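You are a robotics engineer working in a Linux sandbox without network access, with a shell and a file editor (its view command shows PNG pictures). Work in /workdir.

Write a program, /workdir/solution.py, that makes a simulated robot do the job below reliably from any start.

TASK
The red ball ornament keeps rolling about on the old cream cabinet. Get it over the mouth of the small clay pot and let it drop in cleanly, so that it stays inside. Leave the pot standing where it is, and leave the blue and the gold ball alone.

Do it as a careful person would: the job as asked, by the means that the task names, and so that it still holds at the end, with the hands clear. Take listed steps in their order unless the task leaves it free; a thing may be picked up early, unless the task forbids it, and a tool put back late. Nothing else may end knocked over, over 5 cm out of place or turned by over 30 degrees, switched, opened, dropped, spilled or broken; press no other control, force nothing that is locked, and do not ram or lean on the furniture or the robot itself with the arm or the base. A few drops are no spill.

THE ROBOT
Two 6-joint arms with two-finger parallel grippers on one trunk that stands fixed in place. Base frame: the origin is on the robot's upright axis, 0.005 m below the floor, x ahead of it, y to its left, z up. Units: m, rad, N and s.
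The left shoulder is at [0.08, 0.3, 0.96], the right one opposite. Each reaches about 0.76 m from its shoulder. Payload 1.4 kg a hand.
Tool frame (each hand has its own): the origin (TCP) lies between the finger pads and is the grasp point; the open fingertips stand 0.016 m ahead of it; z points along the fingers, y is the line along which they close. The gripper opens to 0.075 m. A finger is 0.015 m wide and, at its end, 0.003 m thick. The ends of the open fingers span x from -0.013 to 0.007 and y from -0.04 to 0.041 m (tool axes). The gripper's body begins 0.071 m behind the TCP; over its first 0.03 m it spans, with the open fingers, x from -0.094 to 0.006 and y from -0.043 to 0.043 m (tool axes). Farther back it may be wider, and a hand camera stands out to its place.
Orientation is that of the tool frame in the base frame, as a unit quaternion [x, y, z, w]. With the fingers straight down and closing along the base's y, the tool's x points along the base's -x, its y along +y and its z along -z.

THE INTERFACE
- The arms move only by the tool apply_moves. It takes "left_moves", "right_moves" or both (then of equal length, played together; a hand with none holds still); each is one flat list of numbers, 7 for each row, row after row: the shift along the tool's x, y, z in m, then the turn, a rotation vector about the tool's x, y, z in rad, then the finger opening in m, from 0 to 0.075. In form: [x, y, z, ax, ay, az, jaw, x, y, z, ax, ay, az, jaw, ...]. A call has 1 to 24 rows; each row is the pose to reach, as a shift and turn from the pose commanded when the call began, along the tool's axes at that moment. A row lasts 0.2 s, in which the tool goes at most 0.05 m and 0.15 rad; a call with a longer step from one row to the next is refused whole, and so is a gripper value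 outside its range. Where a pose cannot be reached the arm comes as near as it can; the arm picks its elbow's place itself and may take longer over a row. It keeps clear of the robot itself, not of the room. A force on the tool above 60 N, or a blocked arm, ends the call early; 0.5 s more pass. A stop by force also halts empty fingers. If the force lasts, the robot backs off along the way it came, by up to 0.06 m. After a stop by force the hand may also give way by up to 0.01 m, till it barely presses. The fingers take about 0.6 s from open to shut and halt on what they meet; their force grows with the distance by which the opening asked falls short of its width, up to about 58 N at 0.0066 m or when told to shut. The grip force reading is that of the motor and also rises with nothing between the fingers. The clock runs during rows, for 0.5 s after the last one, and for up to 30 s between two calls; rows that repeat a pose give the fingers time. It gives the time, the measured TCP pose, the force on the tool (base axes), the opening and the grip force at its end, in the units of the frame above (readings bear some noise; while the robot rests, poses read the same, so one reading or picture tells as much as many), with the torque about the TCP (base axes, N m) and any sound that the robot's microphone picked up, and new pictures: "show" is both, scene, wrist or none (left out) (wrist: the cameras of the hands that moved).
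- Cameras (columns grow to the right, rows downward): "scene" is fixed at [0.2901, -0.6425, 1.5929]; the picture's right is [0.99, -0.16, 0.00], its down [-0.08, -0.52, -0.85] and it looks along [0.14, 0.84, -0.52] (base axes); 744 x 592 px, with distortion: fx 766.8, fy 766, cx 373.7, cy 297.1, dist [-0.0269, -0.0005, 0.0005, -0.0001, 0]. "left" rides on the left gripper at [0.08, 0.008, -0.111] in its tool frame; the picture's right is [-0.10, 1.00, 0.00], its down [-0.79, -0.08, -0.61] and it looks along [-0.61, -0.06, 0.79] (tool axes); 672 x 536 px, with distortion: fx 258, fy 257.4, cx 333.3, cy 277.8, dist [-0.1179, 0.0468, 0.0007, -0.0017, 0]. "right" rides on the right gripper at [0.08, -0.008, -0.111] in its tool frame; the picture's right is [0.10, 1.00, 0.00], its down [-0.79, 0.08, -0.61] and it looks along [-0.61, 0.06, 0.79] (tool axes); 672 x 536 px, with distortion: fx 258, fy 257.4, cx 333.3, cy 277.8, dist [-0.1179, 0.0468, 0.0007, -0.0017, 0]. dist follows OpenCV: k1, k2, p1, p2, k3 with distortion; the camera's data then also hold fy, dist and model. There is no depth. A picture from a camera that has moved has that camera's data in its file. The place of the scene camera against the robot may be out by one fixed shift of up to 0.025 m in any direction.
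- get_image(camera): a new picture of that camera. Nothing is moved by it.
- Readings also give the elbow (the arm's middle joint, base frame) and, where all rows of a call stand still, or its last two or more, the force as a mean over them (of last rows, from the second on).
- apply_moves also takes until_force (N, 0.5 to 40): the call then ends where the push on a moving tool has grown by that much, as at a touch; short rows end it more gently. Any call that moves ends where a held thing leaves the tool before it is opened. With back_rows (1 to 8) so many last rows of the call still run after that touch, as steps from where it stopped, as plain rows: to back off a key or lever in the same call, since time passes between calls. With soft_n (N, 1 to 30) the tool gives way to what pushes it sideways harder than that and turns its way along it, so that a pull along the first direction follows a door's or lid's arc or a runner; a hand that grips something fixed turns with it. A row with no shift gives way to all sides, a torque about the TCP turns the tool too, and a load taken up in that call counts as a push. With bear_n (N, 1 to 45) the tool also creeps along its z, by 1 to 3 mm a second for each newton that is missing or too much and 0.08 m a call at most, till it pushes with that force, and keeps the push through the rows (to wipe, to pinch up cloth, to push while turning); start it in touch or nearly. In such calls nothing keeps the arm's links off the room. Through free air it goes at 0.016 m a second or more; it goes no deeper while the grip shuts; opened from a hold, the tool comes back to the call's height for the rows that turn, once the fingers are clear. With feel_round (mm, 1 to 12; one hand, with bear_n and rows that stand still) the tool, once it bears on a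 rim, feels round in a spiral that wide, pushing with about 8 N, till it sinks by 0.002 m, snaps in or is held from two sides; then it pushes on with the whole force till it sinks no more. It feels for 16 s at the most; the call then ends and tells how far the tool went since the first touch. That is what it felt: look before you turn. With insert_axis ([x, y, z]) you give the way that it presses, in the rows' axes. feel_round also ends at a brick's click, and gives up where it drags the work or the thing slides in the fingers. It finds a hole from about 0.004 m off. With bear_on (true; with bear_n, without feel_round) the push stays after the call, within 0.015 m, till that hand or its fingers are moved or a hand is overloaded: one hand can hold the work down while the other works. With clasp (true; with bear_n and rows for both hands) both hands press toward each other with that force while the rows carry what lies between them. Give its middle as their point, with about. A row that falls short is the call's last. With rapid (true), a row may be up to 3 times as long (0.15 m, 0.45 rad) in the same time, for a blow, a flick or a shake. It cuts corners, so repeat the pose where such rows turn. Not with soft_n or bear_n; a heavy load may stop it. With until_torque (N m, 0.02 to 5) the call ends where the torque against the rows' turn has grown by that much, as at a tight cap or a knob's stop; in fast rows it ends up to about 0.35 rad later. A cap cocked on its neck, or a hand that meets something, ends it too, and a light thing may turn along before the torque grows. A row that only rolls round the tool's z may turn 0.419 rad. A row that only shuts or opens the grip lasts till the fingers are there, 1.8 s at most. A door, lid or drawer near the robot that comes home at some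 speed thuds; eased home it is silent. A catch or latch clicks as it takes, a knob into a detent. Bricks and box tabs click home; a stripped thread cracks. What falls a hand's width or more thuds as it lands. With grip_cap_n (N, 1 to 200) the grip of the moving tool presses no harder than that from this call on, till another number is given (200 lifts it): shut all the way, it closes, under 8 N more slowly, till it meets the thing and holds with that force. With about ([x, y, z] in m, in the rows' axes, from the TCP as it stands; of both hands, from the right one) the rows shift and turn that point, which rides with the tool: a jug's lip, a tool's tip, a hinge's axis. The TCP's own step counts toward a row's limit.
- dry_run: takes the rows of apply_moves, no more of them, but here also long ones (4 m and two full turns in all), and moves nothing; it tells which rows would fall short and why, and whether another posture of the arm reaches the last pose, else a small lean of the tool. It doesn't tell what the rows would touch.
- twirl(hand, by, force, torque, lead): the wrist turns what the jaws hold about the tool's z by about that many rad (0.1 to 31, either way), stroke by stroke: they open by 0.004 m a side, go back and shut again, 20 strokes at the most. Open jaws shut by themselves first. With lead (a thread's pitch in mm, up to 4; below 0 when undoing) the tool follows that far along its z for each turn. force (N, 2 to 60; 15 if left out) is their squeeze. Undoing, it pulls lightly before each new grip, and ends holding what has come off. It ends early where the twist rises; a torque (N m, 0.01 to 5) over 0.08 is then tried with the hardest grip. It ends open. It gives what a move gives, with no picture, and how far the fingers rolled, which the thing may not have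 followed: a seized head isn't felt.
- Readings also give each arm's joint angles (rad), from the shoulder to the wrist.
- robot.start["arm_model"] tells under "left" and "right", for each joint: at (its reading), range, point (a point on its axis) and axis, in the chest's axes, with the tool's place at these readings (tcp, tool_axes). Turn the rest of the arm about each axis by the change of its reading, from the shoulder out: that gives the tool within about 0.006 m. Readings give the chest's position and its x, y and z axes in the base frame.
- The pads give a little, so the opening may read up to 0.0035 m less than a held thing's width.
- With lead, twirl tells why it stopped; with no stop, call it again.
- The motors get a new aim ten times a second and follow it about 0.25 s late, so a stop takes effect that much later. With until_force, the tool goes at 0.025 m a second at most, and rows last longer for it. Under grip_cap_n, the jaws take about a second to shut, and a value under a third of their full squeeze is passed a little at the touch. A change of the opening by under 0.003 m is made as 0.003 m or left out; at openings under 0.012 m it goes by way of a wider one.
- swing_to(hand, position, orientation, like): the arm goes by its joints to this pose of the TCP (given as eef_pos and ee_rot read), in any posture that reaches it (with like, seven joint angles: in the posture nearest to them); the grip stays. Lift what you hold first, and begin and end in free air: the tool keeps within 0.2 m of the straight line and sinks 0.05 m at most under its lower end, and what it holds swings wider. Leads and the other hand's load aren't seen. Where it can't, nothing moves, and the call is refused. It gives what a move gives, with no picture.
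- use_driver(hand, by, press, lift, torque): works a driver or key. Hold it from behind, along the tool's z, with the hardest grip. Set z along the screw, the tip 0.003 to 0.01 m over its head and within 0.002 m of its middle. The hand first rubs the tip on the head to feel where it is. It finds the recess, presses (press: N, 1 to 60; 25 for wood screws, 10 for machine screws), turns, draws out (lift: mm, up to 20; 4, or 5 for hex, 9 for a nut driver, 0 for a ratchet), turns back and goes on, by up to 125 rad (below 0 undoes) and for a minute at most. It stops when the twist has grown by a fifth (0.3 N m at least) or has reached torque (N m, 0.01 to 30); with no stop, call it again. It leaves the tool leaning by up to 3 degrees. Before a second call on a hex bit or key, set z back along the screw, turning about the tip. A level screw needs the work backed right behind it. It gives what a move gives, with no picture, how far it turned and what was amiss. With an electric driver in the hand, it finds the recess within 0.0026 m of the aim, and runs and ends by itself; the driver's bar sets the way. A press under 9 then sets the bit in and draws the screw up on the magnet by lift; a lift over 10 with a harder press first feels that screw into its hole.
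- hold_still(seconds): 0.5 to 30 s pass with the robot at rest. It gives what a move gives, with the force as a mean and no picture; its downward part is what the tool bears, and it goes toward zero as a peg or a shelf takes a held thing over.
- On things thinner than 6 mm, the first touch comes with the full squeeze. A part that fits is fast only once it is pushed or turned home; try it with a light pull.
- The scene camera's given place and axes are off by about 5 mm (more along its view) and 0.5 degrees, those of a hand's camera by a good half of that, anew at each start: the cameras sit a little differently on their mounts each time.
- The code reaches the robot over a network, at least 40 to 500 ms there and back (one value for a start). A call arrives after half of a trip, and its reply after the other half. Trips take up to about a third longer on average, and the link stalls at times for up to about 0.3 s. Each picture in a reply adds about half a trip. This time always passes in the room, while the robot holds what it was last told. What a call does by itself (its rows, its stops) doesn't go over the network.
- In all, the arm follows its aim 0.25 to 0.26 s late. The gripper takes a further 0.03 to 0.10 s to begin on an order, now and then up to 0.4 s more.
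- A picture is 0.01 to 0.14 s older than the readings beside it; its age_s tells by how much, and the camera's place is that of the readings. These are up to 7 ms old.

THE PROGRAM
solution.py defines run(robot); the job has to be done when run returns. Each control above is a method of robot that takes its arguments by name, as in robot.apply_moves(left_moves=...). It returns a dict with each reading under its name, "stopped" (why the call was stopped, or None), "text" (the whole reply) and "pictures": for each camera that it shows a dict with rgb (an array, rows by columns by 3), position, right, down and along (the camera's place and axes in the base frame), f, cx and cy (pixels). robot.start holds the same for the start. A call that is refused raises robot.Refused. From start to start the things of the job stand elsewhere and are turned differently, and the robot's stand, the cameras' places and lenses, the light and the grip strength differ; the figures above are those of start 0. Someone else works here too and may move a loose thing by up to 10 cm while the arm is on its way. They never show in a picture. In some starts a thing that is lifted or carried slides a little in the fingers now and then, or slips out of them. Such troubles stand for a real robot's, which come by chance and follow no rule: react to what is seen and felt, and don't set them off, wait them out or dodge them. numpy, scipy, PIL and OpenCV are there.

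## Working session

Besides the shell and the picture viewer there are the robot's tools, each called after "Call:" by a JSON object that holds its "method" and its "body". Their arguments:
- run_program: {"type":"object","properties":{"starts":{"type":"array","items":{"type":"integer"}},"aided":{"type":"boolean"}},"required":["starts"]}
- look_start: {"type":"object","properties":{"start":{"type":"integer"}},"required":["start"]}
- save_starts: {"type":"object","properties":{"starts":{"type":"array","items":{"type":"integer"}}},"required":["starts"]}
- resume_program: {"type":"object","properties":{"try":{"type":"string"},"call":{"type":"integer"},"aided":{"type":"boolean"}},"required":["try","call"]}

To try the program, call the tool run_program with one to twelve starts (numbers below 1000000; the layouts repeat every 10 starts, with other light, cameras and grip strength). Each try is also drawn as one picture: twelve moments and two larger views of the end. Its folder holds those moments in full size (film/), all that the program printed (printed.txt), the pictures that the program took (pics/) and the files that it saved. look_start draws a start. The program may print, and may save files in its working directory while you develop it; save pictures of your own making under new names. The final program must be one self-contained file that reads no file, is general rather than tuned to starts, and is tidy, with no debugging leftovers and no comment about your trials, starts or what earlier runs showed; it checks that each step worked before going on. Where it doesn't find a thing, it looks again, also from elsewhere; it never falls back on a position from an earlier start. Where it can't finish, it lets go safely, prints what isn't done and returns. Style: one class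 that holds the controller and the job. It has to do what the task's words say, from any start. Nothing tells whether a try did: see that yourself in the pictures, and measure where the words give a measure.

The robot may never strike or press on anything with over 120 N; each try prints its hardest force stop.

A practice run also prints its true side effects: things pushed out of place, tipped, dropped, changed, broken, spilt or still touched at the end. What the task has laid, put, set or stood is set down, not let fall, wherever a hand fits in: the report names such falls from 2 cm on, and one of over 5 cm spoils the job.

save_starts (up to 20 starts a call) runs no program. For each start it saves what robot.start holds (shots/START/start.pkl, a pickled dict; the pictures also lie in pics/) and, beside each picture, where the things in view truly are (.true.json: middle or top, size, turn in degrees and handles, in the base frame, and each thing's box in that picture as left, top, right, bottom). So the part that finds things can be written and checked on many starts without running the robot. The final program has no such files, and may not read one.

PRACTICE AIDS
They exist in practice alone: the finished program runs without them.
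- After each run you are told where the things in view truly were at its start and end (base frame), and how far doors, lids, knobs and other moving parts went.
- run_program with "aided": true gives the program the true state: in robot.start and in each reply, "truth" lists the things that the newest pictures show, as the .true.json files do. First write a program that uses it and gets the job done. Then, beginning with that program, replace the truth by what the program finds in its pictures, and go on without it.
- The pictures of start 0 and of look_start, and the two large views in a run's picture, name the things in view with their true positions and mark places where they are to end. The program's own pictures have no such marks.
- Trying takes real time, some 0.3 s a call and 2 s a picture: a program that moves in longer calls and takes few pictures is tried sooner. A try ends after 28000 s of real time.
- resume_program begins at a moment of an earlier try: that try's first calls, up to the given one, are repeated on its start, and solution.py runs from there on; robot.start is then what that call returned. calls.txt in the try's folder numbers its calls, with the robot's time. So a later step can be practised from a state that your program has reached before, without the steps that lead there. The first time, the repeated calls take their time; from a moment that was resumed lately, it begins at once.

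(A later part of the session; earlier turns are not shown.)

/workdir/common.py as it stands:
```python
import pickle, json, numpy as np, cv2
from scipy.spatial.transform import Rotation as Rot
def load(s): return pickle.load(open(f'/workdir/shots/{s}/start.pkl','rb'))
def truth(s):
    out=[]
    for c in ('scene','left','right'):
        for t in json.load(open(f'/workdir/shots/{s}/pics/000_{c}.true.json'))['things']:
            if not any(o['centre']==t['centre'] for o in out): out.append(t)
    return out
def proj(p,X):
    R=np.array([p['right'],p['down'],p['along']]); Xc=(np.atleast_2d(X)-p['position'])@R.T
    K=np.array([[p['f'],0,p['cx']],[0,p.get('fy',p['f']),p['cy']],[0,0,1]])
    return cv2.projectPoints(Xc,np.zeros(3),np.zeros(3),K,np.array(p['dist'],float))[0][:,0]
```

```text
truly, at the start (base frame, m): ball ornament middle [0.516, 0.046, 0.921], turned 136.0 degrees; clay pot middle [0.498, -0.096, 0.936], turned -26.0 degrees; old cabinet right drawer middle [0.538, -0.149, 0.747], slid to 0.0 (shut 0.0, open 0.38); old cabinet left drawer middle [0.58, 0.228, 0.747], slid to 0.0 (shut 0.0, open 0.38); ball ornament middle [0.618, 0.199, 0.921], turned 174.0 degrees; ball ornament middle [0.691, -0.212, 0.921], turned 174.0 degrees
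truly, at the end (base frame, m): ball ornament middle [0.495, -0.093, 0.924], turned 113.0 degrees; clay pot middle [0.498, -0.096, 0.936], turned -26.0 degrees; ball ornament middle [0.691, -0.212, 0.921], turned 174.0 degrees; ball ornament middle [0.618, 0.199, 0.921], turned 174.0 degrees; old cabinet right drawer middle [0.538, -0.149, 0.747], slid to 0.0 (shut 0.0, open 0.38); tote lid middle [0.84, 0.133, 1.156], turned 174.0 degrees
truly, parts that move: old cabinet right drawer slides from 0 (shut) to 380 (open) mm: 0 at the start, 0 to 0 on the way, 0 at the end; old cabinet left drawer slides from 0 (shut) to 380 (open) mm: 0 at the start, 0 to 0 on the way, 0 at the end
z of: [2.094, -2.094]
chest position: [-0.0002, -0.0002, 0.96]
chest axes: [[1.0, 0.0, 0.0], [0.0, 1.0, 0.0], [0.0, 0.0, 1.0]]
lift t 18.0 err mm [-2.5  0.6 -0.1] deg [0.3 0.5 0.1] F [-11.0, 6.1, -4.5] gap 0.0482 14.3 None 
    q [0.51, 0.77, 0.0, 0.871, 1.042, 1.573, 0.003] [ 0.769  0.87   1.042  1.572 -0.015]
high t 19.6 err mm [ 2.8  1.1 -4.9] deg [0.2 0.4 0.4] F [-1.9, 0.4, -3.0] gap 0.0482 14.7 None 
    q [0.503, 0.785, 0.0, 0.511, 1.381, 1.573, 0.002] [ 0.789  0.505  1.385  1.571 -0.015]
before t 21.6 err mm [ 0.7  0.2 -2.9] deg [ 0.5  0.6 -0.3] F [7.8, -5.5, 3.6] gap 0.0482 14.4 None 
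    q [0.733, 0.393, 0.0, 1.271, 0.634, 1.566, -0.003] [ 0.394  1.268  0.637  1.564 -0.007]
above t 23.0 err mm [-3.9  1.6  9.1] deg [-0.7 -0.9 -0.2] F [-10.1, 8.2, -5.7] gap 0.0478 13.8 None 
    q [0.738, 0.688, 0.0, 0.846, 0.733, 1.574, 0.0] [ 0.689  0.843  0.735  1.571 -0.011]
above2 t 24.4 err mm [ 0.5 -1.   1.5] deg [ 0.  -0.2  0. ] F [-9.9, 8.6, -5.2] gap 0.0477 12.2 None 
    q [0.737, 0.707, 0.0, 0.895, 0.681, 1.574, 0.0] [ 0.708  0.893  0.682  1.575 -0.012]
in t 25.6 err mm [-0.3 -1.2 -7.3] deg [0.7 0.5 0.1] F [5.0, -3.4, 1.9] gap 0.0477 11.9 None 
    q [0.738, 0.702, 0.0, 1.009, 0.592, 1.574, 0.002] [ 0.702  1.008  0.591  1.576 -0.013]
drop t 27.5 err mm [-0.3  0.1 -0.5] deg [ 0.1  0.1 -0.1] F [-0.7, 1.2, -1.1] gap 0.0576 0.1 None 
    q [0.738, 0.703, 0.0, 1.007, 0.593, 1.574, 0.0] [ 0.703  1.008  0.593  1.574 -0.012]
time: 27.5
left_eef_pos: [0.4974, -0.0971, 0.9932]
left_ee_rot: [0.329, 0.852, -0.145, 0.38]
left_wrist_force: [-0.7, 1.2, -1.1]
left_mean force: [-2.18, 1.89, -1.21]
left_torque: [-0.03, -0.04, 0.01]
left_finger_gap: 0.0576
left_gripper_force: 0.1
left_joint angles: [0.738, 0.703, 0.0, 1.007, 0.593, 1.574, 0.0]
left_elbow: [0.2008, 0.172, 1.1611]
right_eef_pos: [0.3597, -0.2024, 1.158]
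right_ee_rot: [-0.161, 0.935, 0.054, 0.311]
right_wrist_force: [-1.3, -0.8, -2.9]
right_mean force: [-1.66, -0.7, -2.73]
right_torque: [-0.03, 0.01, -0.03]
right_finger_gap: 0.075
right_gripper_force: 0.1
right_joint angles: [0.307, -0.052, 0.0, 1.211, 1.342, 1.55, -0.026]
right_elbow: [0.066, -0.2979, 1.224]
left joints allow a turn about the tool's z of: [2.094, -2.094]
chest position: [-0.0002, -0.0002, 0.96]
chest axes: [[1.0, 0.0, 0.0], [0.0, 1.0, 0.0], [0.0, 0.0, 1.0]]
up t 30.1 err mm [ 1.4  4.7 11. ] deg [-1.2 -1.6  0.4] F [1.5, -0.4, 1.5] gap 0.0576 0.1 None 
    q [0.726, 0.661, 0.0, 0.358, 1.232, 1.571, -0.003] [ 0.649  0.384  1.218  1.572 -0.009]

start 8: the program ran to its end; ended at 32 s after 17 calls; force stops 0; side effects: none; picture: runs/003_start8/film.png
truly, at the start (base frame, m): ball ornament middle [0.585, -0.051, 0.927], turned -60.0 degrees; clay pot middle [0.512, -0.257, 0.943], turned -130.0 degrees; old cabinet left drawer middle [0.65, 0.21, 0.753], slid to 0.0 (shut 0.0, open 0.38); ball ornament middle [0.62, 0.099, 0.927], turned 175.0 degrees; old cabinet right drawer middle [0.617, -0.168, 0.753], slid to 0.0 (shut 0.0, open 0.38)
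truly, at the end (base frame, m): ball ornament middle [0.511, -0.255, 0.931], turned -132.0 degrees; clay pot middle [0.512, -0.257, 0.943], turned -130.0 degrees; ball ornament middle [0.772, -0.227, 0.927], turned 175.0 degrees; ball ornament middle [0.62, 0.099, 0.927], turned 175.0 degrees; old cabinet right drawer middle [0.617, -0.168, 0.753], slid to 0.0 (shut 0.0, open 0.38)
truly, parts that move: old cabinet left drawer slides from 0 (shut) to 380 (open) mm: 0 at the start, 0 to 0 on the way, 0 at the end; old cabinet right drawer slides from 0 (shut) to 380 (open) mm: 0 at the start, 0 to 0 on the way, 0 at the end
94]
chest position: [-0.0002, 0.0, 0.96]
chest axes: [[1.0, 0.0, 0.0], [0.0, 1.0, 0.0], [0.0, 0.0, 1.0]]
lift t 18.6 err mm [-0.5 -0.5 -0.2] deg [ 0.1 -0.   0. ] F [-8.0, -3.0, -2.5] gap 0.0517 13.9 None 
    q [0.442, 0.826, 0.0, 0.831, 0.805, 1.571, 0.0] [ 8.260e-01  8.300e-01  8.040e-01  1.585e+00 -1.000e-03]
high t 20.3 err mm [  2.9   0.2 -15.7] deg [-0.8  1.7 -0. ] F [-7.9, -3.2, -5.8] gap 0.0517 13.8 None 
    q [0.44, 0.723, 0.0, 0.714, 1.056, 1.571, -0.002] [ 0.727  0.706  1.06   1.584 -0.002]
before t 23.4 err mm [-1.1  1.8  5.3] deg [ 0.3 -0.6 -0.2] F [1.6, 0.1, -0.5] gap 0.0517 14.2 None 
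    q [0.099, 0.232, 0.0, 1.248, 1.216, 1.573, 0.009] [0.232 1.248 1.216 1.583 0.008]
above t 25.2 err mm [-2.   0.5  4.2] deg [ 0.  -1.   0.1] F [-10.7, 0.3, -6.8] gap 0.0517 14.1 None 
    q [0.096, 0.524, 0.0, 0.906, 1.258, 1.571, -0.002] [ 0.524  0.905  1.258  1.581 -0.   ]
above2 t 26.4 err mm [-0.4 -0.5  2.1] deg [0.  0.4 0.1] F [6.1, 0.7, 3.9] gap 0.0517 14.0 None 
    q [0.093, 0.532, 0.0, 0.958, 1.222, 1.567, -0.002] [ 0.533  0.957  1.222  1.586 -0.003]
in t 27.7 err mm [ 0.6 -0.2 -9.1] deg [0.  1.2 0.1] F [7.5, 0.4, 2.3] gap 0.0517 14.4 None 
    q [0.094, 0.515, 0.0, 1.11, 1.101, 1.569, -0.002] [ 0.515  1.109  1.101  1.586 -0.002]
drop t 29.5 err mm [-0.1  0.3 -0.5] deg [-0.   0.1 -0. ] F [-0.2, 0.7, 1.2] gap 0.0616 0.0 None 
    q [0.094, 0.515, 0.0, 1.11, 1.103, 1.569, -0.002] [ 0.517  1.107  1.103  1.586 -0.002]
time: 29.5
left_eef_pos: [0.358, 0.2013, 1.1594]
left_ee_rot: [0.163, 0.936, -0.056, 0.307]
left_wrist_force: [-1.1, 1.2, -2.4]
left_mean force: [-1.99, 1.15, -2.63]
left_torque: [-0.04, 0.04, 0.03]
left_finger_gap: 0.075
left_gripper_force: 0.1
left_joint angles: [0.312, -0.045, 0.0, 1.194, 1.358, 1.548, -0.024]
left_elbow: [0.068, 0.297, 1.224]
right_eef_pos: [0.5125, -0.2569, 0.9984]
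right_ee_rot: [-0.047, 0.978, 0.011, 0.205]
right_wrist_force: [-0.2, 0.7, 1.2]
right_mean force: [-0.57, -0.07, 0.03]
right_torque: [0.03, 0.01, 0.03]
right_finger_gap: 0.0616
right_gripper_force: 0.0
right_joint angles: [0.094, 0.515, 0.0, 1.11, 1.103, 1.569, -0.002]
right_elbow: [0.2099, -0.2862, 1.1899]
right joints allow a turn about the tool's z of: [2.094, -2.094]
chest position: [-0.0002, 0.0, 0.96]
chest axes: [[1.0, 0.0, 0.0], [0.0, 1.0, 0.0], [0.0, 0.0, 1.0]]
up t 32.0 err mm [ 29.5   1.6 -49.4] deg [ 0.1 -0.9 -0. ] F [1.6, 0.5, 0.7] gap 0.0616 0.0 None 
    q [0.093, 0.503, 0.0, 0.658, 1.527, 1.569, -0.002] [ 0.504  0.657  1.528  1.585 -0.003]

start 9: the program ran to its end; ended at 37 s after 17 calls; force stops 0; side effects: none; picture: runs/003_start9/film.png
truly, at the start (base frame, m): ball ornament middle [0.423, -0.06, 0.932], turned 73.0 degrees; clay pot middle [0.437, -0.207, 0.947], turned -90.0 degrees; ball ornament middle [0.552, 0.158, 0.932], turned 177.0 degrees; old cabinet left drawer middle [0.578, 0.242, 0.759], slid to 0.0 (shut 0.0, open 0.38); old cabinet right drawer middle [0.555, -0.137, 0.759], slid to 0.0 (shut 0.0, open 0.38); ball ornament middle [0.712, -0.192, 0.932], turned 177.0 degrees
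truly, at the end (base frame, m): ball ornament middle [0.438, -0.207, 0.936], turned 42.0 degrees; clay pot middle [0.437, -0.207, 0.947], turned -90.0 degrees; ball ornament middle [0.552, 0.158, 0.932], turned 177.0 degrees; ball ornament middle [0.712, -0.192, 0.932], turned 177.0 degrees; old cabinet right drawer middle [0.555, -0.137, 0.759], slid to 0.0 (shut 0.0, open 0.38)
truly, parts that move: old cabinet left drawer slides from 0 (shut) to 380 (open) mm: 0 at the start, 0 to 0 on the way, 0 at the end; old cabinet right drawer slides from 0 (shut) to 380 (open) mm: 0 at the start, 0 to 0 on the way, 0 at the end
s z of: [2.094, -2.094]
chest position: [0.0001, 0.0002, 0.96]
chest axes: [[1.0, 0.0, 0.0], [0.0, 1.0, 0.0], [0.0, 0.0, 1.0]]
lift t 21.8 err mm [ -2.   -0.9 -10.9] deg [-0.8  1.1  0. ] F [2.0, 2.0, -1.8] gap 0.0495 8.1 None 
    q [0.585, 0.408, 0.0, 1.428, 0.894, 1.571, 0.0] [0.407 1.43  0.892 1.586 0.   ]
high t 23.9 err mm [ 0.3 -1.2  1.7] deg [ 0.1 -0.3  0. ] F [0.5, 0.7, -2.2] gap 0.0495 8.5 None 
    q [0.583, 0.33, 0.0, 1.162, 1.208, 1.571, -0.002] [ 0.327  1.166  1.206  1.585 -0.003]
before t 26.5 err mm [2.8 0.4 5. ] deg [ 0.3 -0.6 -0. ] F [2.0, 2.0, 1.0] gap 0.0495 8.7 None 
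    q [0.239, -0.012, 0.0, 1.51, 1.196, 1.567, -0.002] [-1.300e-02  1.511e+00  1.196e+00  1.589e+00 -1.000e-03]
above t 28.6 err mm [-5.5 -0.5  0.7] deg [0.1 0.2 0.1] F [-6.5, -2.6, -5.1] gap 0.0495 8.1 None 
    q [0.244, 0.223, 0.0, 1.323, 1.162, 1.569, 0.002] [2.230e-01 1.325e+00 1.161e+00 1.588e+00 1.000e-03]
above2 t 30.0 err mm [0.8 1.5 4.9] deg [ 0.3 -0.7  0.1] F [-0.6, -0.1, 3.2] gap 0.0495 8.3 None 
    q [0.244, 0.223, 0.0, 1.37, 1.098, 1.571, 0.002] [0.222 1.374 1.097 1.587 0.002]
in t 31.7 err mm [ 1.3  0.7 -2.8] deg [0.1 0.3 0.1] F [0.7, 0.9, 1.5] gap 0.0495 7.8 None 
    q [0.243, 0.223, 0.0, 1.478, 1.007, 1.571, 0.0] [ 0.223  1.479  1.009  1.588 -0.   ]
drop t 33.8 err mm [-0.1  0.1 -0.1] deg [0. 0. 0.] F [-1.7, 0.8, -0.6] gap 0.0594 0.1 None 
    q [0.243, 0.223, 0.0, 1.478, 1.009, 1.571, 0.002] [0.223 1.48  1.008 1.588 0.   ]
time: 33.8
left_eef_pos: [0.3566, 0.2013, 1.1592]
left_ee_rot: [0.161, 0.936, -0.055, 0.308]
left_wrist_force: [-1.8, 1.5, -3.3]
left_mean force: [-2.42, 1.18, -3.37]
left_torque: [-0.04, 0.05, -0.01]
left_finger_gap: 0.0749
left_gripper_force: 0.0
left_joint angles: [0.314, -0.052, 0.0, 1.201, 1.356, 1.55, -0.023]
left_elbow: [0.066, 0.298, 1.224]
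right_eef_pos: [0.4382, -0.2062, 1.0081]
right_ee_rot: [-0.118, 0.97, 0.027, 0.212]
right_wrist_force: [-1.7, 0.8, -0.6]
right_mean force: [-2.06, -0.3, -0.15]
right_torque: [0.0, 0.0, -0.02]
right_finger_gap: 0.0594
right_gripper_force: 0.1
right_joint angles: [0.243, 0.223, 0.0, 1.478, 1.009, 1.571, 0.002]
right_elbow: [0.1359, -0.2811, 1.217]
right joints allow a turn about the tool's z of: [2.094, -2.094]
chest position: [0.0001, 0.0002, 0.96]
chest axes: [[1.0, 0.0, 0.0], [0.0, 1.0, 0.0], [0.0, 0.0, 1.0]]
up t 36.8 err mm [ 17.7   4.1 -33.3] deg [-0.3  0.9 -0.1] F [0.9, 0.3, -2.0] gap 0.0594 0.1 None 
    q [0.243, 0.204, 0.0, 0.988, 1.531, 1.574, 0.002] [0.203 0.989 1.53  1.583 0.002]

start 13: the program ran to its end; ended at 33 s after 17 calls; force stops 0; side effects: none; picture: runs/003_start13/film.png
truly, at the start (base frame, m): ball ornament middle [0.649, -0.072, 0.936], turned 34.0 degrees; clay pot middle [0.623, -0.303, 0.951], turned -91.0 degrees; old cabinet left drawer middle [0.552, 0.234, 0.763], slid to 0.0 (shut 0.0, open 0.38); old cabinet right drawer middle [0.572, -0.145, 0.763], slid to 0.0 (shut 0.0, open 0.38); ball ornament middle [0.543, 0.027, 0.936], turned -177.0 degrees; ball ornament middle [0.734, -0.182, 0.936], turned -177.0 degrees
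truly, at the end (base frame, m): ball ornament middle [0.619, -0.305, 0.938], turned 45.0 degrees; clay pot middle [0.623, -0.303, 0.951], turned -92.0 degrees; ball ornament middle [0.734, -0.182, 0.936], turned -177.0 degrees; ball ornament middle [0.543, 0.027, 0.936], turned -177.0 degrees; old cabinet left drawer middle [0.552, 0.234, 0.763], slid to 0.0 (shut 0.0, open 0.38); old cabinet right drawer middle [0.572, -0.145, 0.763], slid to 0.0 (shut 0.0, open 0.38)
truly, parts that move: old cabinet left drawer slides from 0 (shut) to 380 (open) mm: 0 at the start, 0 to 0 on the way, 0 at the end; old cabinet right drawer slides from 0 (shut) to 380 (open) mm: 0 at the start, 0 to 0 on the way, 0 at the end
: [[1.0, 0.0, 0.0], [0.0, 1.0, 0.0], [0.0, 0.0, 1.0]]
lift t 18.9 err mm [-1.5 -1.4 -6.1] deg [-0.2  0.5 -0. ] F [-10.1, -3.6, -4.2] gap 0.0498 9.5 None 
    q [0.368, 0.867, 0.0, 0.853, 0.539, 1.571, 0.0] [ 8.650e-01  8.560e-01  5.400e-01  1.581e+00 -1.000e-03]
high t 20.8 err mm [ 5.2  1.6 -4.5] deg [-0.   0.2  0. ] F [3.4, 1.3, 0.5] gap 0.0498 9.6 None 
    q [0.368, 0.632, 0.0, 0.922, 0.702, 1.571, 0.0] [ 6.310e-01  9.220e-01  7.010e-01  1.582e+00 -1.000e-03]
before t 23.8 err mm [-3.4 -0.7  1.9] deg [ 0.   0.2 -0. ] F [7.7, 0.1, 4.2] gap 0.0498 9.9 None 
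    q [-0.007, 0.298, 0.0, 1.304, 0.721, 1.571, 0.0] [ 0.299  1.303  0.723  1.582 -0.   ]
above t 25.4 err mm [-0.6 -0.1  9.5] deg [-0.  -0.6  0.1] F [-12.8, 0.3, -7.2] gap 0.0498 9.2 None 
    q [-0.005, 0.632, 0.0, 0.848, 0.829, 1.571, 0.0] [ 6.310e-01  8.500e-01  8.290e-01  1.582e+00 -1.000e-03]
above2 t 26.7 err mm [ 1.5 -0.4 -9.1] deg [-0.   1.   0.1] F [7.9, 0.1, 3.3] gap 0.0498 10.0 None 
    q [-0.005, 0.63, 0.0, 0.974, 0.735, 1.571, 0.0] [ 0.629  0.975  0.735  1.582 -0.002]
in t 27.9 err mm [-0.3  0.7 -3.2] deg [-0.1  0.3  0. ] F [12.7, -0.4, 3.8] gap 0.0498 9.8 None 
    q [-0.003, 0.595, 0.0, 1.091, 0.642, 1.571, 0.0] [ 0.593  1.095  0.639  1.578 -0.   ]
drop t 29.6 err mm [-0.2 -0.4  0.8] deg [-0.  -0.3  0. ] F [6.8, 0.1, 2.3] gap 0.0598 0.1 None 
    q [-0.005, 0.59, 0.0, 1.1, 0.634, 1.571, 0.0] [ 5.880e-01  1.102e+00  6.320e-01  1.579e+00 -1.000e-03]
time: 29.6
left_eef_pos: [0.3582, 0.2025, 1.1601]
left_ee_rot: [0.159, 0.936, -0.055, 0.31]
left_wrist_force: [-1.9, 1.8, -3.7]
left_mean force: [-2.11, 1.44, -3.92]
left_torque: [-0.02, -0.02, 0.02]
left_finger_gap: 0.075
left_gripper_force: 0.1
left_joint angles: [0.307, -0.051, 0.0, 1.197, 1.354, 1.55, -0.023]
left_elbow: [0.066, 0.2979, 1.2238]
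right_eef_pos: [0.6225, -0.3027, 1.0136]
right_ee_rot: [0.002, 0.917, -0.002, 0.398]
right_wrist_force: [6.8, 0.1, 2.3]
right_mean force: [7.37, 0.01, 2.21]
right_torque: [0.0, 0.07, 0.0]
right_finger_gap: 0.0598
right_gripper_force: 0.1
right_joint angles: [-0.005, 0.59, 0.0, 1.1, 0.634, 1.571, 0.0]
right_elbow: [0.227, -0.3011, 1.179]
right joints allow a turn about the tool's z of: [2.094, -2.094]
chest position: [0.0001, 0.0001, 0.9599]
chest axes: [[1.0, 0.0, 0.0], [0.0, 1.0, 0.0], [0.0, 0.0, 1.0]]
up t 32.4 err mm [-3.4 -0.3 10.8] deg [ 0. -2. -0.] F [-0.4, 0.3, 1.1] gap 0.0598 0.0 None 
    q [-0.005, 0.627, 0.0, 0.309, 1.347, 1.571, 0.0] [6.610e-01 2.400e-01 1.385e+00 1.581e+00 1.000e-03]

start 14: the program ran to its end; ended at 28 s after 17 calls; force stops 0; side effects: none; picture: runs/003_start14/film.png
truly, at the start (base frame, m): ball ornament middle [0.521, -0.157, 0.923], turned -24.0 degrees; clay pot middle [0.632, -0.221, 0.939], turned -80.0 degrees; old cabinet left drawer middle [0.627, 0.187, 0.749], slid to 0.0 (shut 0.0, open 0.38); old cabinet right drawer middle [0.608, -0.192, 0.749], slid to 0.0 (shut 0.0, open 0.38); ball ornament middle [0.596, -0.033, 0.923], turned 177.0 degrees
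truly, at the end (base frame, m): ball ornament middle [0.633, -0.221, 0.928], turned -25.0 degrees; clay pot middle [0.632, -0.221, 0.939], turned -80.0 degrees; ball ornament middle [0.596, -0.033, 0.923], turned 177.0 degrees; ball ornament middle [0.766, -0.245, 0.923], turned 177.0 degrees; old cabinet right drawer middle [0.608, -0.192, 0.749], slid to 0.0 (shut 0.0, open 0.38)
truly, parts that move: old cabinet left drawer slides from 0 (shut) to 380 (open) mm: 0 at the start, 0 to 0 on the way, 0 at the end; old cabinet right drawer slides from 0 (shut) to 380 (open) mm: 0 at the start, 0 to 0 on the way, 0 at the end
oints allow a turn about the tool's z of: [2.094, -2.094]
chest position: [0.0001, -0.0003, 0.9602]
chest axes: [[1.0, 0.0, 0.0], [0.0, 1.0, 0.0], [0.0, 0.0, 1.0]]
lift t 17.1 err mm [ 0.7  0.1 -1.3] deg [-0.1 -0.1 -0.2] F [-7.6, -1.7, -2.7] gap 0.0524 8.3 None 
    q [0.302, 0.602, 0.0, 1.14, 0.962, 1.574, 0.002] [0.603 1.14  0.961 1.55  0.003]
high t 18.8 err mm [ 1.3  0.5 -7.7] deg [-0.1  0.8 -0.2] F [-7.9, -2.6, -5.9] gap 0.0524 8.7 None 
    q [0.3, 0.574, 0.0, 0.855, 1.29, 1.569, 0.002] [0.576 0.854 1.29  1.555 0.004]
before t 20.4 err mm [ 1.1  0.6 -1.8] deg [-0.4  0.7  0.4] F [4.2, 2.5, 1.8] gap 0.0524 8.4 None 
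    q [0.14, 0.379, 0.0, 1.246, 0.709, 1.571, -0.007] [ 0.378  1.247  0.709  1.555 -0.008]
above t 21.9 err mm [-1.6 -1.1 12.2] deg [ 0.2 -1.5  0. ] F [-11.9, -1.2, -5.7] gap 0.0524 8.6 None 
    q [0.136, 0.677, 0.0, 0.813, 0.805, 1.569, -0.002] [ 0.677  0.813  0.805  1.555 -0.002]
above2 t 23.1 err mm [-0.8 -0.8 -1.4] deg [ 0.2  0.4 -0.2] F [-3.4, 0.7, 0.0] gap 0.0524 8.4 None 
    q [0.136, 0.681, 0.0, 0.906, 0.742, 1.569, 0.003] [0.68  0.907 0.74  1.558 0.004]
in t 24.1 err mm [ 0.2  2.  -7.4] deg [0.1 1.3 0.1] F [8.0, 0.6, 3.0] gap 0.0524 8.7 None 
    q [0.14, 0.681, 0.0, 1.0, 0.663, 1.567, 0.003] [0.683 0.997 0.664 1.557 0.004]
drop t 25.6 err mm [-0.2 -0.9 -0.1] deg [ 0.   0.  -0.1] F [5.2, 0.6, 2.1] gap 0.0624 0.0 None 
    q [0.138, 0.681, 0.0, 1.0, 0.663, 1.567, 0.003] [0.681 1.001 0.662 1.557 0.005]
time: 25.6
left_eef_pos: [0.3576, 0.2023, 1.1591]
left_ee_rot: [0.162, 0.935, -0.054, 0.311]
left_wrist_force: [-1.4, 1.6, -4.1]
left_mean force: [-2.04, 1.13, -3.83]
left_torque: [0.01, 0.02, 0.03]
left_finger_gap: 0.075
left_gripper_force: 0.1
left_joint angles: [0.312, -0.056, 0.0, 1.21, 1.347, 1.553, -0.024]
left_elbow: [0.0652, 0.2979, 1.2239]
right_eef_pos: [0.632, -0.2199, 0.9985]
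right_ee_rot: [-0.062, 0.919, 0.029, 0.387]
right_wrist_force: [5.2, 0.6, 2.1]
right_mean force: [5.22, 0.97, 1.7]
right_torque: [-0.02, 0.08, 0.01]
right_finger_gap: 0.0624
right_gripper_force: 0.0
right_joint angles: [0.138, 0.681, 0.0, 1.0, 0.663, 1.567, 0.003]
right_elbow: [0.2439, -0.2738, 1.1649]
right joints allow a turn about the tool's z of: [2.094, -2.094]
chest position: [0.0001, -0.0003, 0.9602]
chest axes: [[1.0, 0.0, 0.0], [0.0, 1.0, 0.0], [0.0, 0.0, 1.0]]
up t 28.3 err mm [-2.2  0.5  5.2] deg [ 0.4 -1.7 -0.2] F [-5.4, -0.8, -4.3] gap 0.0624 0.0 None 
    q [0.138, 0.642, 0.0, 0.367, 1.281, 1.571, 0.003] [0.641 0.37  1.279 1.553 0.005]

start 15: the program ran to its end; ended at 35 s after 17 calls; force stops 0; side effects: none; picture: runs/003_start15/film.png
truly, at the start (base frame, m): ball ornament middle [0.503, 0.183, 0.932], turned -175.0 degrees; clay pot middle [0.684, -0.004, 0.948], turned 138.0 degrees; ball ornament middle [0.517, 0.272, 0.932], turned -173.0 degrees; old cabinet left drawer middle [0.601, 0.307, 0.759], slid to 0.0 (shut 0.0, open 0.38); old cabinet right drawer middle [0.644, -0.07, 0.759], slid to 0.0 (shut 0.0, open 0.38)
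truly, at the end (base frame, m): ball ornament middle [0.685, 0.005, 0.936], turned -97.0 degrees; clay pot middle [0.686, 0.002, 0.948], turned 135.0 degrees; ball ornament middle [0.808, -0.097, 0.932], turned -173.0 degrees; ball ornament middle [0.517, 0.272, 0.932], turned -173.0 degrees; small tote middle [0.876, 0.273, 1.117], turned -173.0 degrees; tote lid middle [0.877, 0.273, 1.179], turned -173.0 degrees; tote lid middle [0.866, 0.272, 1.04], turned -173.0 degrees; small tote middle [0.866, 0.272, 0.973], turned -173.0 degrees; old cabinet right drawer middle [0.644, -0.07, 0.759], slid to 0.0 (shut 0.0, open 0.38)
truly, parts that move: old cabinet left drawer slides from 0 (shut) to 380 (open) mm: 0 at the start, 0 to 0 on the way, 0 at the end; old cabinet right drawer slides from 0 (shut) to 380 (open) mm: 0 at the start, 0 to 0 on the way, 0 at the end
: [2.094, -2.094]
chest position: [0.0, -0.0001, 0.9601]
chest axes: [[1.0, 0.0, 0.0], [0.0, 1.0, 0.0], [0.0, 0.0, 1.0]]
lift t 19.6 err mm [-0.2  0.6 -5.4] deg [0.1 0.7 0.3] F [-2.8, 1.1, -2.4] gap 0.0476 13.6 None 
    q [0.257, 0.501, 0.0, 1.274, 0.942, 1.573, 0.003] [ 0.501  1.274  0.942  1.572 -0.016]
high t 22.0 err mm [ 1.4 -0.5 -4.5] deg [-0.   0.4  0.2] F [-1.0, -0.1, -2.0] gap 0.0479 7.5 None 
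    q [0.258, 0.454, 0.0, 1.0, 1.258, 1.571, 0.003] [ 0.454  1.001  1.258  1.57  -0.015]
before t 25.2 err mm [-4.5  2.7 13.9] deg [-0.5 -0.5 -0. ] F [-3.9, 2.5, -0.5] gap 0.0479 7.5 None 
    q [0.452, 0.51, 0.0, 1.316, 0.031, 1.571, 0.002] [ 0.508  1.319  0.028  1.568 -0.014]
above t 27.1 err mm [ 1.5 -0.8  1.2] deg [-0.2 -0.6 -0.1] F [-14.4, 6.4, -4.0] gap 0.0479 7.2 None 
    q [0.452, 0.906, 0.0, 0.761, 0.188, 1.567, -0.002] [ 0.908  0.758  0.191  1.569 -0.011]
above2 t 28.4 err mm [ 0.1 -0.5 -9.6] deg [ 0.5  1.1 -0.3] F [2.0, -1.4, 0.3] gap 0.0479 7.5 None 
    q [0.454, 0.911, 0.0, 0.826, 0.152, 1.567, -0.002] [ 0.91   0.83   0.149  1.566 -0.01 ]
in t 29.6 err mm [ 1.5 -1.6 -4. ] deg [ 0.4  0.4 -0.1] F [7.0, -3.8, 0.5] gap 0.0479 8.0 None 
    q [0.456, 0.909, 0.0, 0.899, 0.07, 1.573, -0.003] [ 0.908  0.899  0.07   1.571 -0.009]
drop t 31.4 err mm [ 0.4 -0.4  0.7] deg [-0.3 -0.5  0.2] F [8.6, -4.3, 1.2] gap 0.0577 0.1 None 
    q [0.456, 0.906, 0.0, 0.909, 0.054, 1.573, -0.003] [ 0.904  0.912  0.051  1.575 -0.01 ]
time: 31.4
left_eef_pos: [0.6859, -0.006, 1.0097]
left_ee_rot: [0.181, 0.783, -0.132, 0.58]
left_wrist_force: [8.6, -4.3, 1.2]
left_mean force: [10.18, -4.57, 1.41]
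left_torque: [0.02, 0.03, -0.03]
left_finger_gap: 0.0577
left_gripper_force: 0.1
left_joint angles: [0.456, 0.906, 0.0, 0.909, 0.054, 1.573, -0.003]
left_elbow: [0.264, 0.1999, 1.1231]
right_eef_pos: [0.3584, -0.2007, 1.1581]
right_ee_rot: [-0.162, 0.935, 0.057, 0.309]
right_wrist_force: [-0.6, -1.5, -0.6]
right_mean force: [-0.11, -0.83, -0.65]
right_torque: [0.03, 0.1, -0.04]
right_finger_gap: 0.075
right_gripper_force: 0.0
right_joint angles: [0.311, -0.051, 0.0, 1.206, 1.347, 1.545, -0.023]
right_elbow: [0.0661, -0.298, 1.2239]
left joints allow a turn about the tool's z of: [1.92, -1.92]
chest position: [0.0, -0.0001, 0.9601]
chest axes: [[1.0, 0.0, 0.0], [0.0, 1.0, 0.0], [0.0, 0.0, 1.0]]
up t 34.3 err mm [ 0.8 -0.2 -6.3] deg [ 0.4  0.4 -0.1] F [-4.6, 2.4, -5.1] gap 0.0577 0.0 None 
    q [0.454, 0.637, 0.0, 0.771, 0.468, 1.573, -0.003] [ 0.636  0.774  0.466  1.57  -0.008]

start 17: the program ran to its end; ended at 37 s after 17 calls; force stops 0; side effects: none; picture: runs/003_start17/film.png
truly, at the start (base frame, m): ball ornament middle [0.516, 0.046, 0.921], turned 136.0 degrees; clay pot middle [0.498, -0.096, 0.936], turned -26.0 degrees; old cabinet right drawer middle [0.538, -0.149, 0.747], slid to 0.0 (shut 0.0, open 0.38); old cabinet left drawer middle [0.58, 0.228, 0.747], slid to 0.0 (shut 0.0, open 0.38); ball ornament middle [0.618, 0.199, 0.921], turned 174.0 degrees; ball ornament middle [0.691, -0.212, 0.921], turned 174.0 degrees
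truly, at the end (base frame, m): ball ornament middle [0.554, 0.074, 0.913], turned -170.0 degrees; clay pot middle [0.498, -0.096, 0.936], turned -26.0 degrees; ball ornament middle [0.691, -0.212, 0.921], turned 174.0 degrees; ball ornament middle [0.618, 0.199, 0.921], turned 174.0 degrees; old cabinet right drawer middle [0.538, -0.149, 0.747], slid to 0.0 (shut 0.0, open 0.38); tote lid middle [0.84, 0.133, 1.156], turned 174.0 degrees
truly, parts that move: old cabinet right drawer slides from 0 (shut) to 380 (open) mm: 0 at the start, 0 to 0 on the way, 0 at the end; old cabinet left drawer slides from 0 (shut) to 380 (open) mm: 0 at the start, 0 to 0 on the way, 0 at the end
the tool's z of: [2.094, -2.094]
chest position: [-0.0, -0.0001, 0.96]
chest axes: [[1.0, 0.0, 0.0], [0.0, 1.0, 0.0], [0.0, 0.0, 1.0]]
lift t 22.9 err mm [ 2.  -0.6  0.5] deg [-0.1 -0.4 -0.1] F [0.4, -1.0, 0.3] gap 0.0 0.0 None 
    q [0.508, 0.773, 0.0, 0.867, 1.025, 1.571, -0.002] [ 0.771  0.869  1.024  1.571 -0.01 ]
high t 24.9 err mm [ 0.9  0.8 -9. ] deg [0.5 1.  0.2] F [-0.7, 0.3, -0.6] gap 0.0 0.0 None 
    q [0.506, 0.778, 0.0, 0.541, 1.372, 1.571, 0.0] [ 0.776  0.543  1.37   1.571 -0.014]
before t 27.1 err mm [-0.2  1.4  1.8] deg [-0.2  0.4  0.4] F [8.2, -5.7, 4.0] gap 0.0 0.1 None 
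    q [0.731, 0.38, 0.0, 1.274, 0.634, 1.569, 0.007] [ 0.381  1.274  0.634  1.569 -0.02 ]
above t 28.9 err mm [-1.5 -1.2  8.4] deg [-1.  -1.1  0. ] F [-8.9, 8.6, -6.7] gap 0.0 0.1 None 
    q [0.74, 0.703, 0.0, 0.824, 0.735, 1.574, 0.002] [ 0.701  0.831  0.728  1.574 -0.015]
above2 t 30.5 err mm [-0.3 -0.3  3.5] deg [ 0.3 -0.3 -0.2] F [-4.0, 3.7, -0.8] gap 0.0 0.1 None 
    q [0.737, 0.709, 0.0, 0.883, 0.695, 1.574, -0.007] [ 0.707  0.885  0.693  1.574 -0.006]
in t 31.9 err mm [ -1.1  -0.8 -10.3] deg [ 0.9  0.6 -0.1] F [6.4, -4.5, 1.8] gap 0.0 0.1 None 
    q [0.738, 0.702, 0.0, 1.021, 0.583, 1.574, -0.003] [ 0.699  1.024  0.582  1.576 -0.01 ]
drop t 34.0 err mm [ 0.2  0.2 -1. ] deg [ 0.1  0.1 -0.1] F [-0.8, -0.2, -0.8] gap 0.0101 0.0 None 
    q [0.738, 0.702, 0.0, 1.021, 0.583, 1.576, -0.003] [ 0.701  1.024  0.582  1.574 -0.008]
time: 34.0
left_eef_pos: [0.4971, -0.0966, 0.9897]
left_ee_rot: [0.331, 0.852, -0.144, 0.379]
left_wrist_force: [-0.8, -0.2, -0.8]
left_mean force: [-0.89, 0.29, -0.11]
left_torque: [0.02, 0.02, -0.02]
left_finger_gap: 0.0101
left_gripper_force: 0.0
left_joint angles: [0.738, 0.702, 0.0, 1.021, 0.583, 1.576, -0.003]
left_elbow: [0.201, 0.1721, 1.162]
right_eef_pos: [0.3591, -0.2032, 1.1616]
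right_ee_rot: [-0.163, 0.935, 0.053, 0.31]
right_wrist_force: [-1.4, -0.8, -1.2]
right_mean force: [-1.11, -0.96, -1.78]
right_torque: [0.0, 0.01, -0.02]
right_finger_gap: 0.0751
right_gripper_force: 0.2
right_joint angles: [0.305, -0.044, 0.0, 1.183, 1.361, 1.55, -0.033]
right_elbow: [0.068, -0.2968, 1.2241]
left joints allow a turn about the tool's z of: [2.094, -2.094]
chest position: [-0.0, -0.0001, 0.96]
chest axes: [[1.0, 0.0, 0.0], [0.0, 1.0, 0.0], [0.0, 0.0, 1.0]]
up t 37.0 err mm [ 2.   3.8 10.6] deg [-1.2 -1.2  0.2] F [-3.0, 2.4, -0.2] gap 0.0101 0.0 None 
    q [0.726, 0.686, 0.0, 0.312, 1.257, 1.566, -0.002] [ 0.722  0.24   1.294  1.565 -0.01 ]

start 18: the program ran to its end; ended at 30 s after 17 calls; force stops 0; side effects: none; picture: runs/003_start18/film.png
truly, at the start (base frame, m): ball ornament middle [0.585, -0.051, 0.927], turned -60.0 degrees; clay pot middle [0.512, -0.257, 0.943], turned -130.0 degrees; old cabinet left drawer middle [0.65, 0.21, 0.753], slid to 0.0 (shut 0.0, open 0.38); ball ornament middle [0.62, 0.099, 0.927], turned 175.0 degrees; old cabinet right drawer middle [0.617, -0.168, 0.753], slid to 0.0 (shut 0.0, open 0.38)
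truly, at the end (base frame, m): ball ornament middle [0.515, -0.256, 0.931], turned -63.0 degrees; clay pot middle [0.512, -0.257, 0.943], turned -130.0 degrees; ball ornament middle [0.772, -0.227, 0.927], turned 175.0 degrees; ball ornament middle [0.62, 0.099, 0.927], turned 175.0 degrees; old cabinet right drawer middle [0.617, -0.168, 0.753], slid to 0.0 (shut 0.0, open 0.38)
truly, parts that move: old cabinet left drawer slides from 0 (shut) to 380 (open) mm: 0 at the start, 0 to 0 on the way, 0 at the end; old cabinet right drawer slides from 0 (shut) to 380 (open) mm: 0 at the start, 0 to 0 on the way, 0 at the end

chest axes: [[1.0, 0.0, 0.0], [0.0, 1.0, 0.0], [0.0, 0.0, 1.0]]
lift t 17.8 err mm [-0.4 -0.4 -2.8] deg [-0.2  0.1 -0. ] F [-5.1, -2.6, -1.5] gap 0.0517 13.9 None 
    q [0.443, 0.827, 0.0, 0.836, 0.801, 1.574, 0.0] [ 0.828  0.834  0.801  1.581 -0.   ]
high t 19.4 err mm [  1.7   1.  -12.8] deg [-0.9  1.6 -0. ] F [0.3, -0.7, -2.4] gap 0.0517 13.9 None 
    q [0.443, 0.726, 0.0, 0.695, 1.07, 1.573, 0.0] [0.73  0.687 1.076 1.58  0.   ]
before t 22.5 err mm [ 3.1 -1.4  4.2] deg [ 0.5 -1.4  0.4] F [7.8, -0.4, 4.5] gap 0.0517 13.8 None 
    q [0.086, 0.232, 0.0, 1.257, 1.194, 1.557, -0.01] [ 0.231  1.258  1.193  1.596 -0.012]
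above t 24.0 err mm [-4.6 -1.9  4.1] deg [ 0.6 -0.7  0.1] F [-10.1, -1.4, -7.1] gap 0.0517 14.0 None 
    q [0.087, 0.517, 0.0, 0.916, 1.262, 1.56, -0.005] [ 0.517  0.916  1.261  1.595 -0.004]
above2 t 25.0 err mm [-1.2 -0.7  1.2] deg [-0.   0.7 -0.1] F [7.9, 1.2, 4.8] gap 0.0517 13.6 None 
    q [0.094, 0.534, 0.0, 0.958, 1.225, 1.571, 0.002] [5.360e-01 9.550e-01 1.228e+00 1.583e+00 1.000e-03]
in t 26.3 err mm [ 2.4  0.4 -8.7] deg [-0.3  1.2 -0.1] F [7.5, 0.9, 2.8] gap 0.0517 13.6 None 
    q [0.096, 0.525, 0.0, 1.091, 1.11, 1.574, 0.002] [5.250e-01 1.093e+00 1.109e+00 1.579e+00 1.000e-03]
drop t 27.7 err mm [ 0.  -0.1 -0.1] deg [-0.   0.1 -0. ] F [4.3, 0.9, 1.2] gap 0.0617 0.0 None 
    q [0.096, 0.525, 0.0, 1.091, 1.11, 1.574, 0.002] [5.280e-01 1.088e+00 1.113e+00 1.579e+00 1.000e-03]
time: 27.7
left_eef_pos: [0.358, 0.1997, 1.1584]
left_ee_rot: [0.161, 0.936, -0.056, 0.309]
left_wrist_force: [-1.7, 1.1, -4.1]
left_mean force: [-1.74, 1.07, -3.0]
left_torque: [-0.05, 0.08, 0.01]
left_finger_gap: 0.075
left_gripper_force: 0.1
left_joint angles: [0.318, -0.049, 0.0, 1.203, 1.351, 1.55, -0.017]
left_elbow: [0.0669, 0.2979, 1.2241]
right_eef_pos: [0.5144, -0.2567, 0.9992]
right_ee_rot: [-0.046, 0.978, 0.008, 0.205]
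right_wrist_force: [4.3, 0.9, 1.2]
right_mean force: [3.5, -0.09, 0.96]
right_torque: [0.02, 0.03, 0.04]
right_finger_gap: 0.0617
right_gripper_force: 0.0
right_joint angles: [0.096, 0.525, 0.0, 1.091, 1.11, 1.574, 0.002]
right_elbow: [0.2119, -0.285, 1.1878]
right joints allow a turn about the tool's z of: [2.094, -2.094]
chest position: [-0.0001, 0.0001, 0.9599]
chest axes: [[1.0, 0.0, 0.0], [0.0, 1.0, 0.0], [0.0, 0.0, 1.0]]
up t 30.1 err mm [ 29.1   2.9 -49.4] deg [-0.1 -0.7 -0. ] F [-1.7, -0.8, -2.8] gap 0.0617 0.1 None 
    q [0.096, 0.51, 0.0, 0.646, 1.539, 1.576, 0.002] [5.110e-01 6.430e-01 1.539e+00 1.579e+00 1.000e-03]

start 19: the program ran to its end; ended at 29 s after 17 calls; force stops 0; side effects: none; picture: runs/003_start19/film.png
truly, at the start (base frame, m): ball ornament middle [0.423, -0.06, 0.932], turned 73.0 degrees; clay pot middle [0.437, -0.207, 0.947], turned -90.0 degrees; ball ornament middle [0.552, 0.158, 0.932], turned 177.0 degrees; old cabinet left drawer middle [0.578, 0.242, 0.759], slid to 0.0 (shut 0.0, open 0.38); old cabinet right drawer middle [0.555, -0.137, 0.759], slid to 0.0 (shut 0.0, open 0.38); ball ornament middle [0.712, -0.192, 0.932], turned 177.0 degrees
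truly, at the end (base frame, m): ball ornament middle [0.435, -0.205, 0.933], turned 40.0 degrees; clay pot middle [0.436, -0.206, 0.947], turned -90.0 degrees; ball ornament middle [0.552, 0.158, 0.932], turned 177.0 degrees; ball ornament middle [0.712, -0.192, 0.932], turned 177.0 degrees; old cabinet right drawer middle [0.555, -0.137, 0.759], slid to 0.0 (shut 0.0, open 0.38)
truly, parts that move: old cabinet left drawer slides from 0 (shut) to 380 (open) mm: 0 at the start, 0 to 0 on the way, 0 at the end; old cabinet right drawer slides from 0 (shut) to 380 (open) mm: 0 at the start, 0 to 0 on the way, 0 at the end
-2.094]
chest position: [0.0001, -0.0, 0.9599]
chest axes: [[1.0, 0.0, 0.0], [0.0, 1.0, 0.0], [0.0, 0.0, 1.0]]
lift t 17.1 err mm [ -1.8  -2.2 -10. ] deg [-0.7  1.2 -0.1] F [-0.2, 0.9, -1.9] gap 0.0493 12.7 None 
    q [0.583, 0.407, 0.0, 1.428, 0.895, 1.571, -0.002] [0.406 1.428 0.896 1.586 0.   ]
high t 18.7 err mm [2.5 1.2 1.3] deg [ 0.1 -0.1  0.1] F [-1.4, -1.0, -2.9] gap 0.0493 12.1 None 
    q [0.583, 0.346, 0.0, 1.141, 1.216, 1.569, -0.003] [ 0.346  1.142  1.216  1.588 -0.003]
before t 20.9 err mm [2.3 1.3 4. ] deg [ 0.3 -0.7 -0.2] F [4.5, 2.1, 3.5] gap 0.0493 12.1 None 
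    q [0.243, -0.017, 0.0, 1.52, 1.187, 1.569, 0.005] [-0.017  1.519  1.19   1.587  0.005]
above t 22.4 err mm [-6.6 -4.5  2.4] deg [ 0.1 -0.  -0.3] F [-5.4, -1.2, -3.2] gap 0.0493 12.5 None 
    q [0.234, 0.213, 0.0, 1.332, 1.161, 1.569, -0.002] [ 0.212  1.331  1.162  1.588 -0.002]
above2 t 23.4 err mm [3.5 0.1 4.2] deg [ 0.2 -0.8  0.1] F [3.8, 0.1, 3.5] gap 0.0493 12.6 None 
    q [0.239, 0.229, 0.0, 1.37, 1.091, 1.569, -0.003] [ 0.229  1.368  1.093  1.587 -0.003]
in t 24.6 err mm [-0.3  0.4 -6.9] deg [-0.2  1.1  0.2] F [-0.5, 0.3, -0.8] gap 0.0493 12.6 None 
    q [0.243, 0.23, 0.0, 1.484, 1.012, 1.569, -0.002] [ 0.229  1.484  1.012  1.589 -0.003]
drop t 26.0 err mm [-0.1  0.1  0. ] deg [ 0.   0.  -0.1] F [1.1, 0.3, 0.4] gap 0.0592 0.0 None 
    q [0.243, 0.23, 0.0, 1.484, 1.012, 1.569, 0.0] [ 2.290e-01  1.484e+00  1.012e+00  1.588e+00 -1.000e-03]
time: 26.0
left_eef_pos: [0.3586, 0.2021, 1.1592]
left_ee_rot: [0.162, 0.936, -0.056, 0.309]
left_wrist_force: [-1.7, 1.0, -3.9]
left_mean force: [-2.42, 1.57, -3.99]
left_torque: [-0.07, 0.03, 0.03]
left_finger_gap: 0.075
left_gripper_force: 0.0
left_joint angles: [0.307, -0.047, 0.0, 1.197, 1.354, 1.546, -0.028]
left_elbow: [0.067, 0.2981, 1.224]
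right_eef_pos: [0.4366, -0.2065, 1.0041]
right_ee_rot: [-0.119, 0.971, 0.026, 0.205]
right_wrist_force: [1.1, 0.3, 0.4]
right_mean force: [1.3, -0.03, -0.06]
right_torque: [0.0, 0.03, 0.0]
right_finger_gap: 0.0592
right_gripper_force: 0.0
right_joint angles: [0.243, 0.23, 0.0, 1.484, 1.012, 1.569, 0.0]
right_elbow: [0.1379, -0.281, 1.2171]
right joints allow a turn about the tool's z of: [2.094, -2.094]
chest position: [0.0001, -0.0, 0.9599]
chest axes: [[1.0, 0.0, 0.0], [0.0, 1.0, 0.0], [0.0, 0.0, 1.0]]
up t 28.5 err mm [ 15.    4.2 -27.5] deg [ 0.2 -0.4  0.2] F [1.6, -1.2, -0.1] gap 0.0592 0.1 None 
    q [0.241, 0.182, 0.0, 0.995, 1.522, 1.567, -0.002] [ 0.181  0.995  1.523  1.589 -0.002]
```

```bash
cd /workdir; python3 - <<'E'
from common import *
for s in (17,5,15,7):
    log=pickle.load(open(f'runs/003_start{s}/log.pkl','rb'))
    print(s)
    for tag,r in log:
        if not r.get('truth') or tag in('start','over','pre0.15','pre0.1','again','above2'): continue
        t=r['truth']; b=t[0]; pot=[x for x in t if 'pot' in x['name']]
        R=Rot.from_quat(r['left_ee_rot']).as_matrix()
        print('  ',tag,b['centre'],b.get('tilt'),'rel tcp',np.round(1000*(np.array(b['centre'])-[0,0,.003]-r['left_eef_pos'])@R),pot and pot[0]['centre'],[l for l in r['text'].split('\n') if 'ound' in l])
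E
python3 dev/overlay.py 003_start17 pre0.06,at,shut; cp pics/ov.png pics/ov1.png; python3 dev/overlay.py 003_start5 at,before,above,in,drop,up; python3 -c "
import cv2,numpy as np
cv2.imwrite('/workdir/pics/ov.png',np.vstack([cv2.imread('/workdir/pics/ov1.png'),cv2.imread('/workdir/pics/ov.png')]))"
```

```text
17
   pre0.06 [0.539, 0.094, 0.922] 8 rel tcp [19. 55. 56.] [0.498, -0.096, 0.936] []
   pre.03 [0.538, 0.078, 0.913] 112 rel tcp [12. 38. 45.] [0.498, -0.096, 0.936] []
   at [0.551, 0.072, 0.914] 115 rel tcp [24. 37. 30.] [0.498, -0.096, 0.936] []
   shut [0.554, 0.074, 0.913] 112 rel tcp [-14.  43.  15.] [0.498, -0.096, 0.936] []
   lift [0.554, 0.074, 0.913] 112 rel tcp [ 7. 42. 51.] [0.498, -0.096, 0.936] []
   high [0.554, 0.074, 0.913] 112 rel tcp [  9.  42. 131.] [0.498, -0.096, 0.936] []
   before [0.554, 0.074, 0.913] 112 rel tcp [107. 164.  93.] [0.498, -0.096, 0.936] []
   above [0.554, 0.074, 0.913] 112 rel tcp [150. 166.  30.] [0.498, -0.096, 0.936] []
   in [0.554, 0.074, 0.913] 112 rel tcp [109. 164.   1.] [0.498, -0.096, 0.936] []
   drop [0.554, 0.074, 0.913] 112 rel tcp [109. 164.   0.] [0.498, -0.096, 0.936] []
   up [0.554, 0.074, 0.913] 112 rel tcp [195. 160. 158.] [0.498, -0.096, 0.936] []
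5
   pre0.06 [0.503, 0.183, 0.932] 0 rel tcp [13. -1. 60.] [0.684, -0.004, 0.948] []
   pre.03 [0.503, 0.183, 0.932] 0 rel tcp [12. -0. 35.] [0.684, -0.004, 0.948] []
   at [0.503, 0.183, 0.932] 0 rel tcp [-3.  0. -2.] [0.684, -0.004, 0.948] []
   shut [0.503, 0.187, 0.932] 0 rel tcp [-2.  4. -4.] [0.684, -0.004, 0.948] []
   lift [0.504, 0.187, 0.972] 0 rel tcp [-2.  4. -4.] [0.684, -0.004, 0.948] []
   high [0.479, 0.193, 1.057] 0 rel tcp [-2.  3. -3.] [0.684, -0.004, 0.948] []
   before [0.616, 0.038, 1.069] 48 rel tcp [ 7.  7. -4.] [0.684, -0.004, 0.948] []
   above [0.683, 0.005, 1.049] 49 rel tcp [ 8.  7. -5.] [0.684, -0.004, 0.948] []
   in [0.683, 0.004, 1.003] 48 rel tcp [ 9.  7. -4.] [0.686, 0.0, 0.948] []
   drop [0.683, 0.004, 0.936] 44 rel tcp [74.  7. 15.] [0.687, 0.006, 0.948] []
   up [0.683, 0.004, 0.936] 44 rel tcp [189.   6. 128.] [0.687, 0.006, 0.948] []
15
   pre0.06 [0.503, 0.183, 0.932] 0 rel tcp [12. -1. 58.] [0.684, -0.004, 0.948] []
   pre.03 [0.503, 0.183, 0.932] 0 rel tcp [12. -1. 39.] [0.684, -0.004, 0.948] []
   at [0.503, 0.183, 0.932] 0 rel tcp [-0. -0.  0.] [0.684, -0.004, 0.948] []
   shut [0.503, 0.187, 0.933] 1 rel tcp [-1.  4. -4.] [0.684, -0.004, 0.948] []
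   lift [0.503, 0.187, 0.971] 1 rel tcp [-1.  3. -4.] [0.684, -0.004, 0.948] []
   high [0.478, 0.193, 1.055] 2 rel tcp [-1.  3. -3.] [0.684, -0.004, 0.948] []
   before [0.615, 0.038, 1.072] 48 rel tcp [ 9.  7. -3.] [0.684, -0.004, 0.948] []
   above [0.684, 0.004, 1.044] 48 rel tcp [ 9.  7. -3.] [0.684, -0.004, 0.948] []
   in [0.684, 0.003, 1.002] 46 rel tcp [11.  7. -2.] [0.685, -0.001, 0.948] []
   drop [0.685, 0.005, 0.936] 44 rel tcp [75.  9. 17.] [0.686, 0.002, 0.948] []
   up [0.685, 0.005, 0.936] 44 rel tcp [193.   8. 130.] [0.686, 0.002, 0.948] []
7
   pre0.06 [0.516, 0.046, 0.921] 0 rel tcp [15.  1. 59.] [0.498, -0.096, 0.936] []
   pre.03 [0.516, 0.046, 0.921] 0 rel tcp [13.  0. 39.] [0.498, -0.096, 0.936] []
   at [0.516, 0.046, 0.921] 0 rel tcp [-1. -0.  0.] [0.498, -0.096, 0.936] []
   shut [0.513, 0.039, 0.921] 0 rel tcp [-2. -8. -5.] [0.498, -0.096, 0.936] []
   lift [0.51, 0.041, 0.966] 1 rel tcp [-2. -7. -5.] [0.498, -0.096, 0.936] []
   high [0.49, 0.053, 1.042] 1 rel tcp [-3. -9. -2.] [0.498, -0.096, 0.936] []
   before [0.439, -0.054, 1.057] 21 rel tcp [-3. -9. -6.] [0.498, -0.096, 0.936] []
   above [0.485, -0.099, 1.055] 22 rel tcp [ -3. -10.  -7.] [0.498, -0.096, 0.936] []
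   in [0.488, -0.101, 1.005] 23 rel tcp [-3. -9. -9.] [0.498, -0.096, 0.936] []
   drop [0.495, -0.093, 0.924] 44 rel tcp [57.  1. 45.] [0.498, -0.096, 0.936] []
   up [0.495, -0.093, 0.924] 44 rel tcp [145.  -5. 204.] [0.498, -0.096, 0.936] []
```

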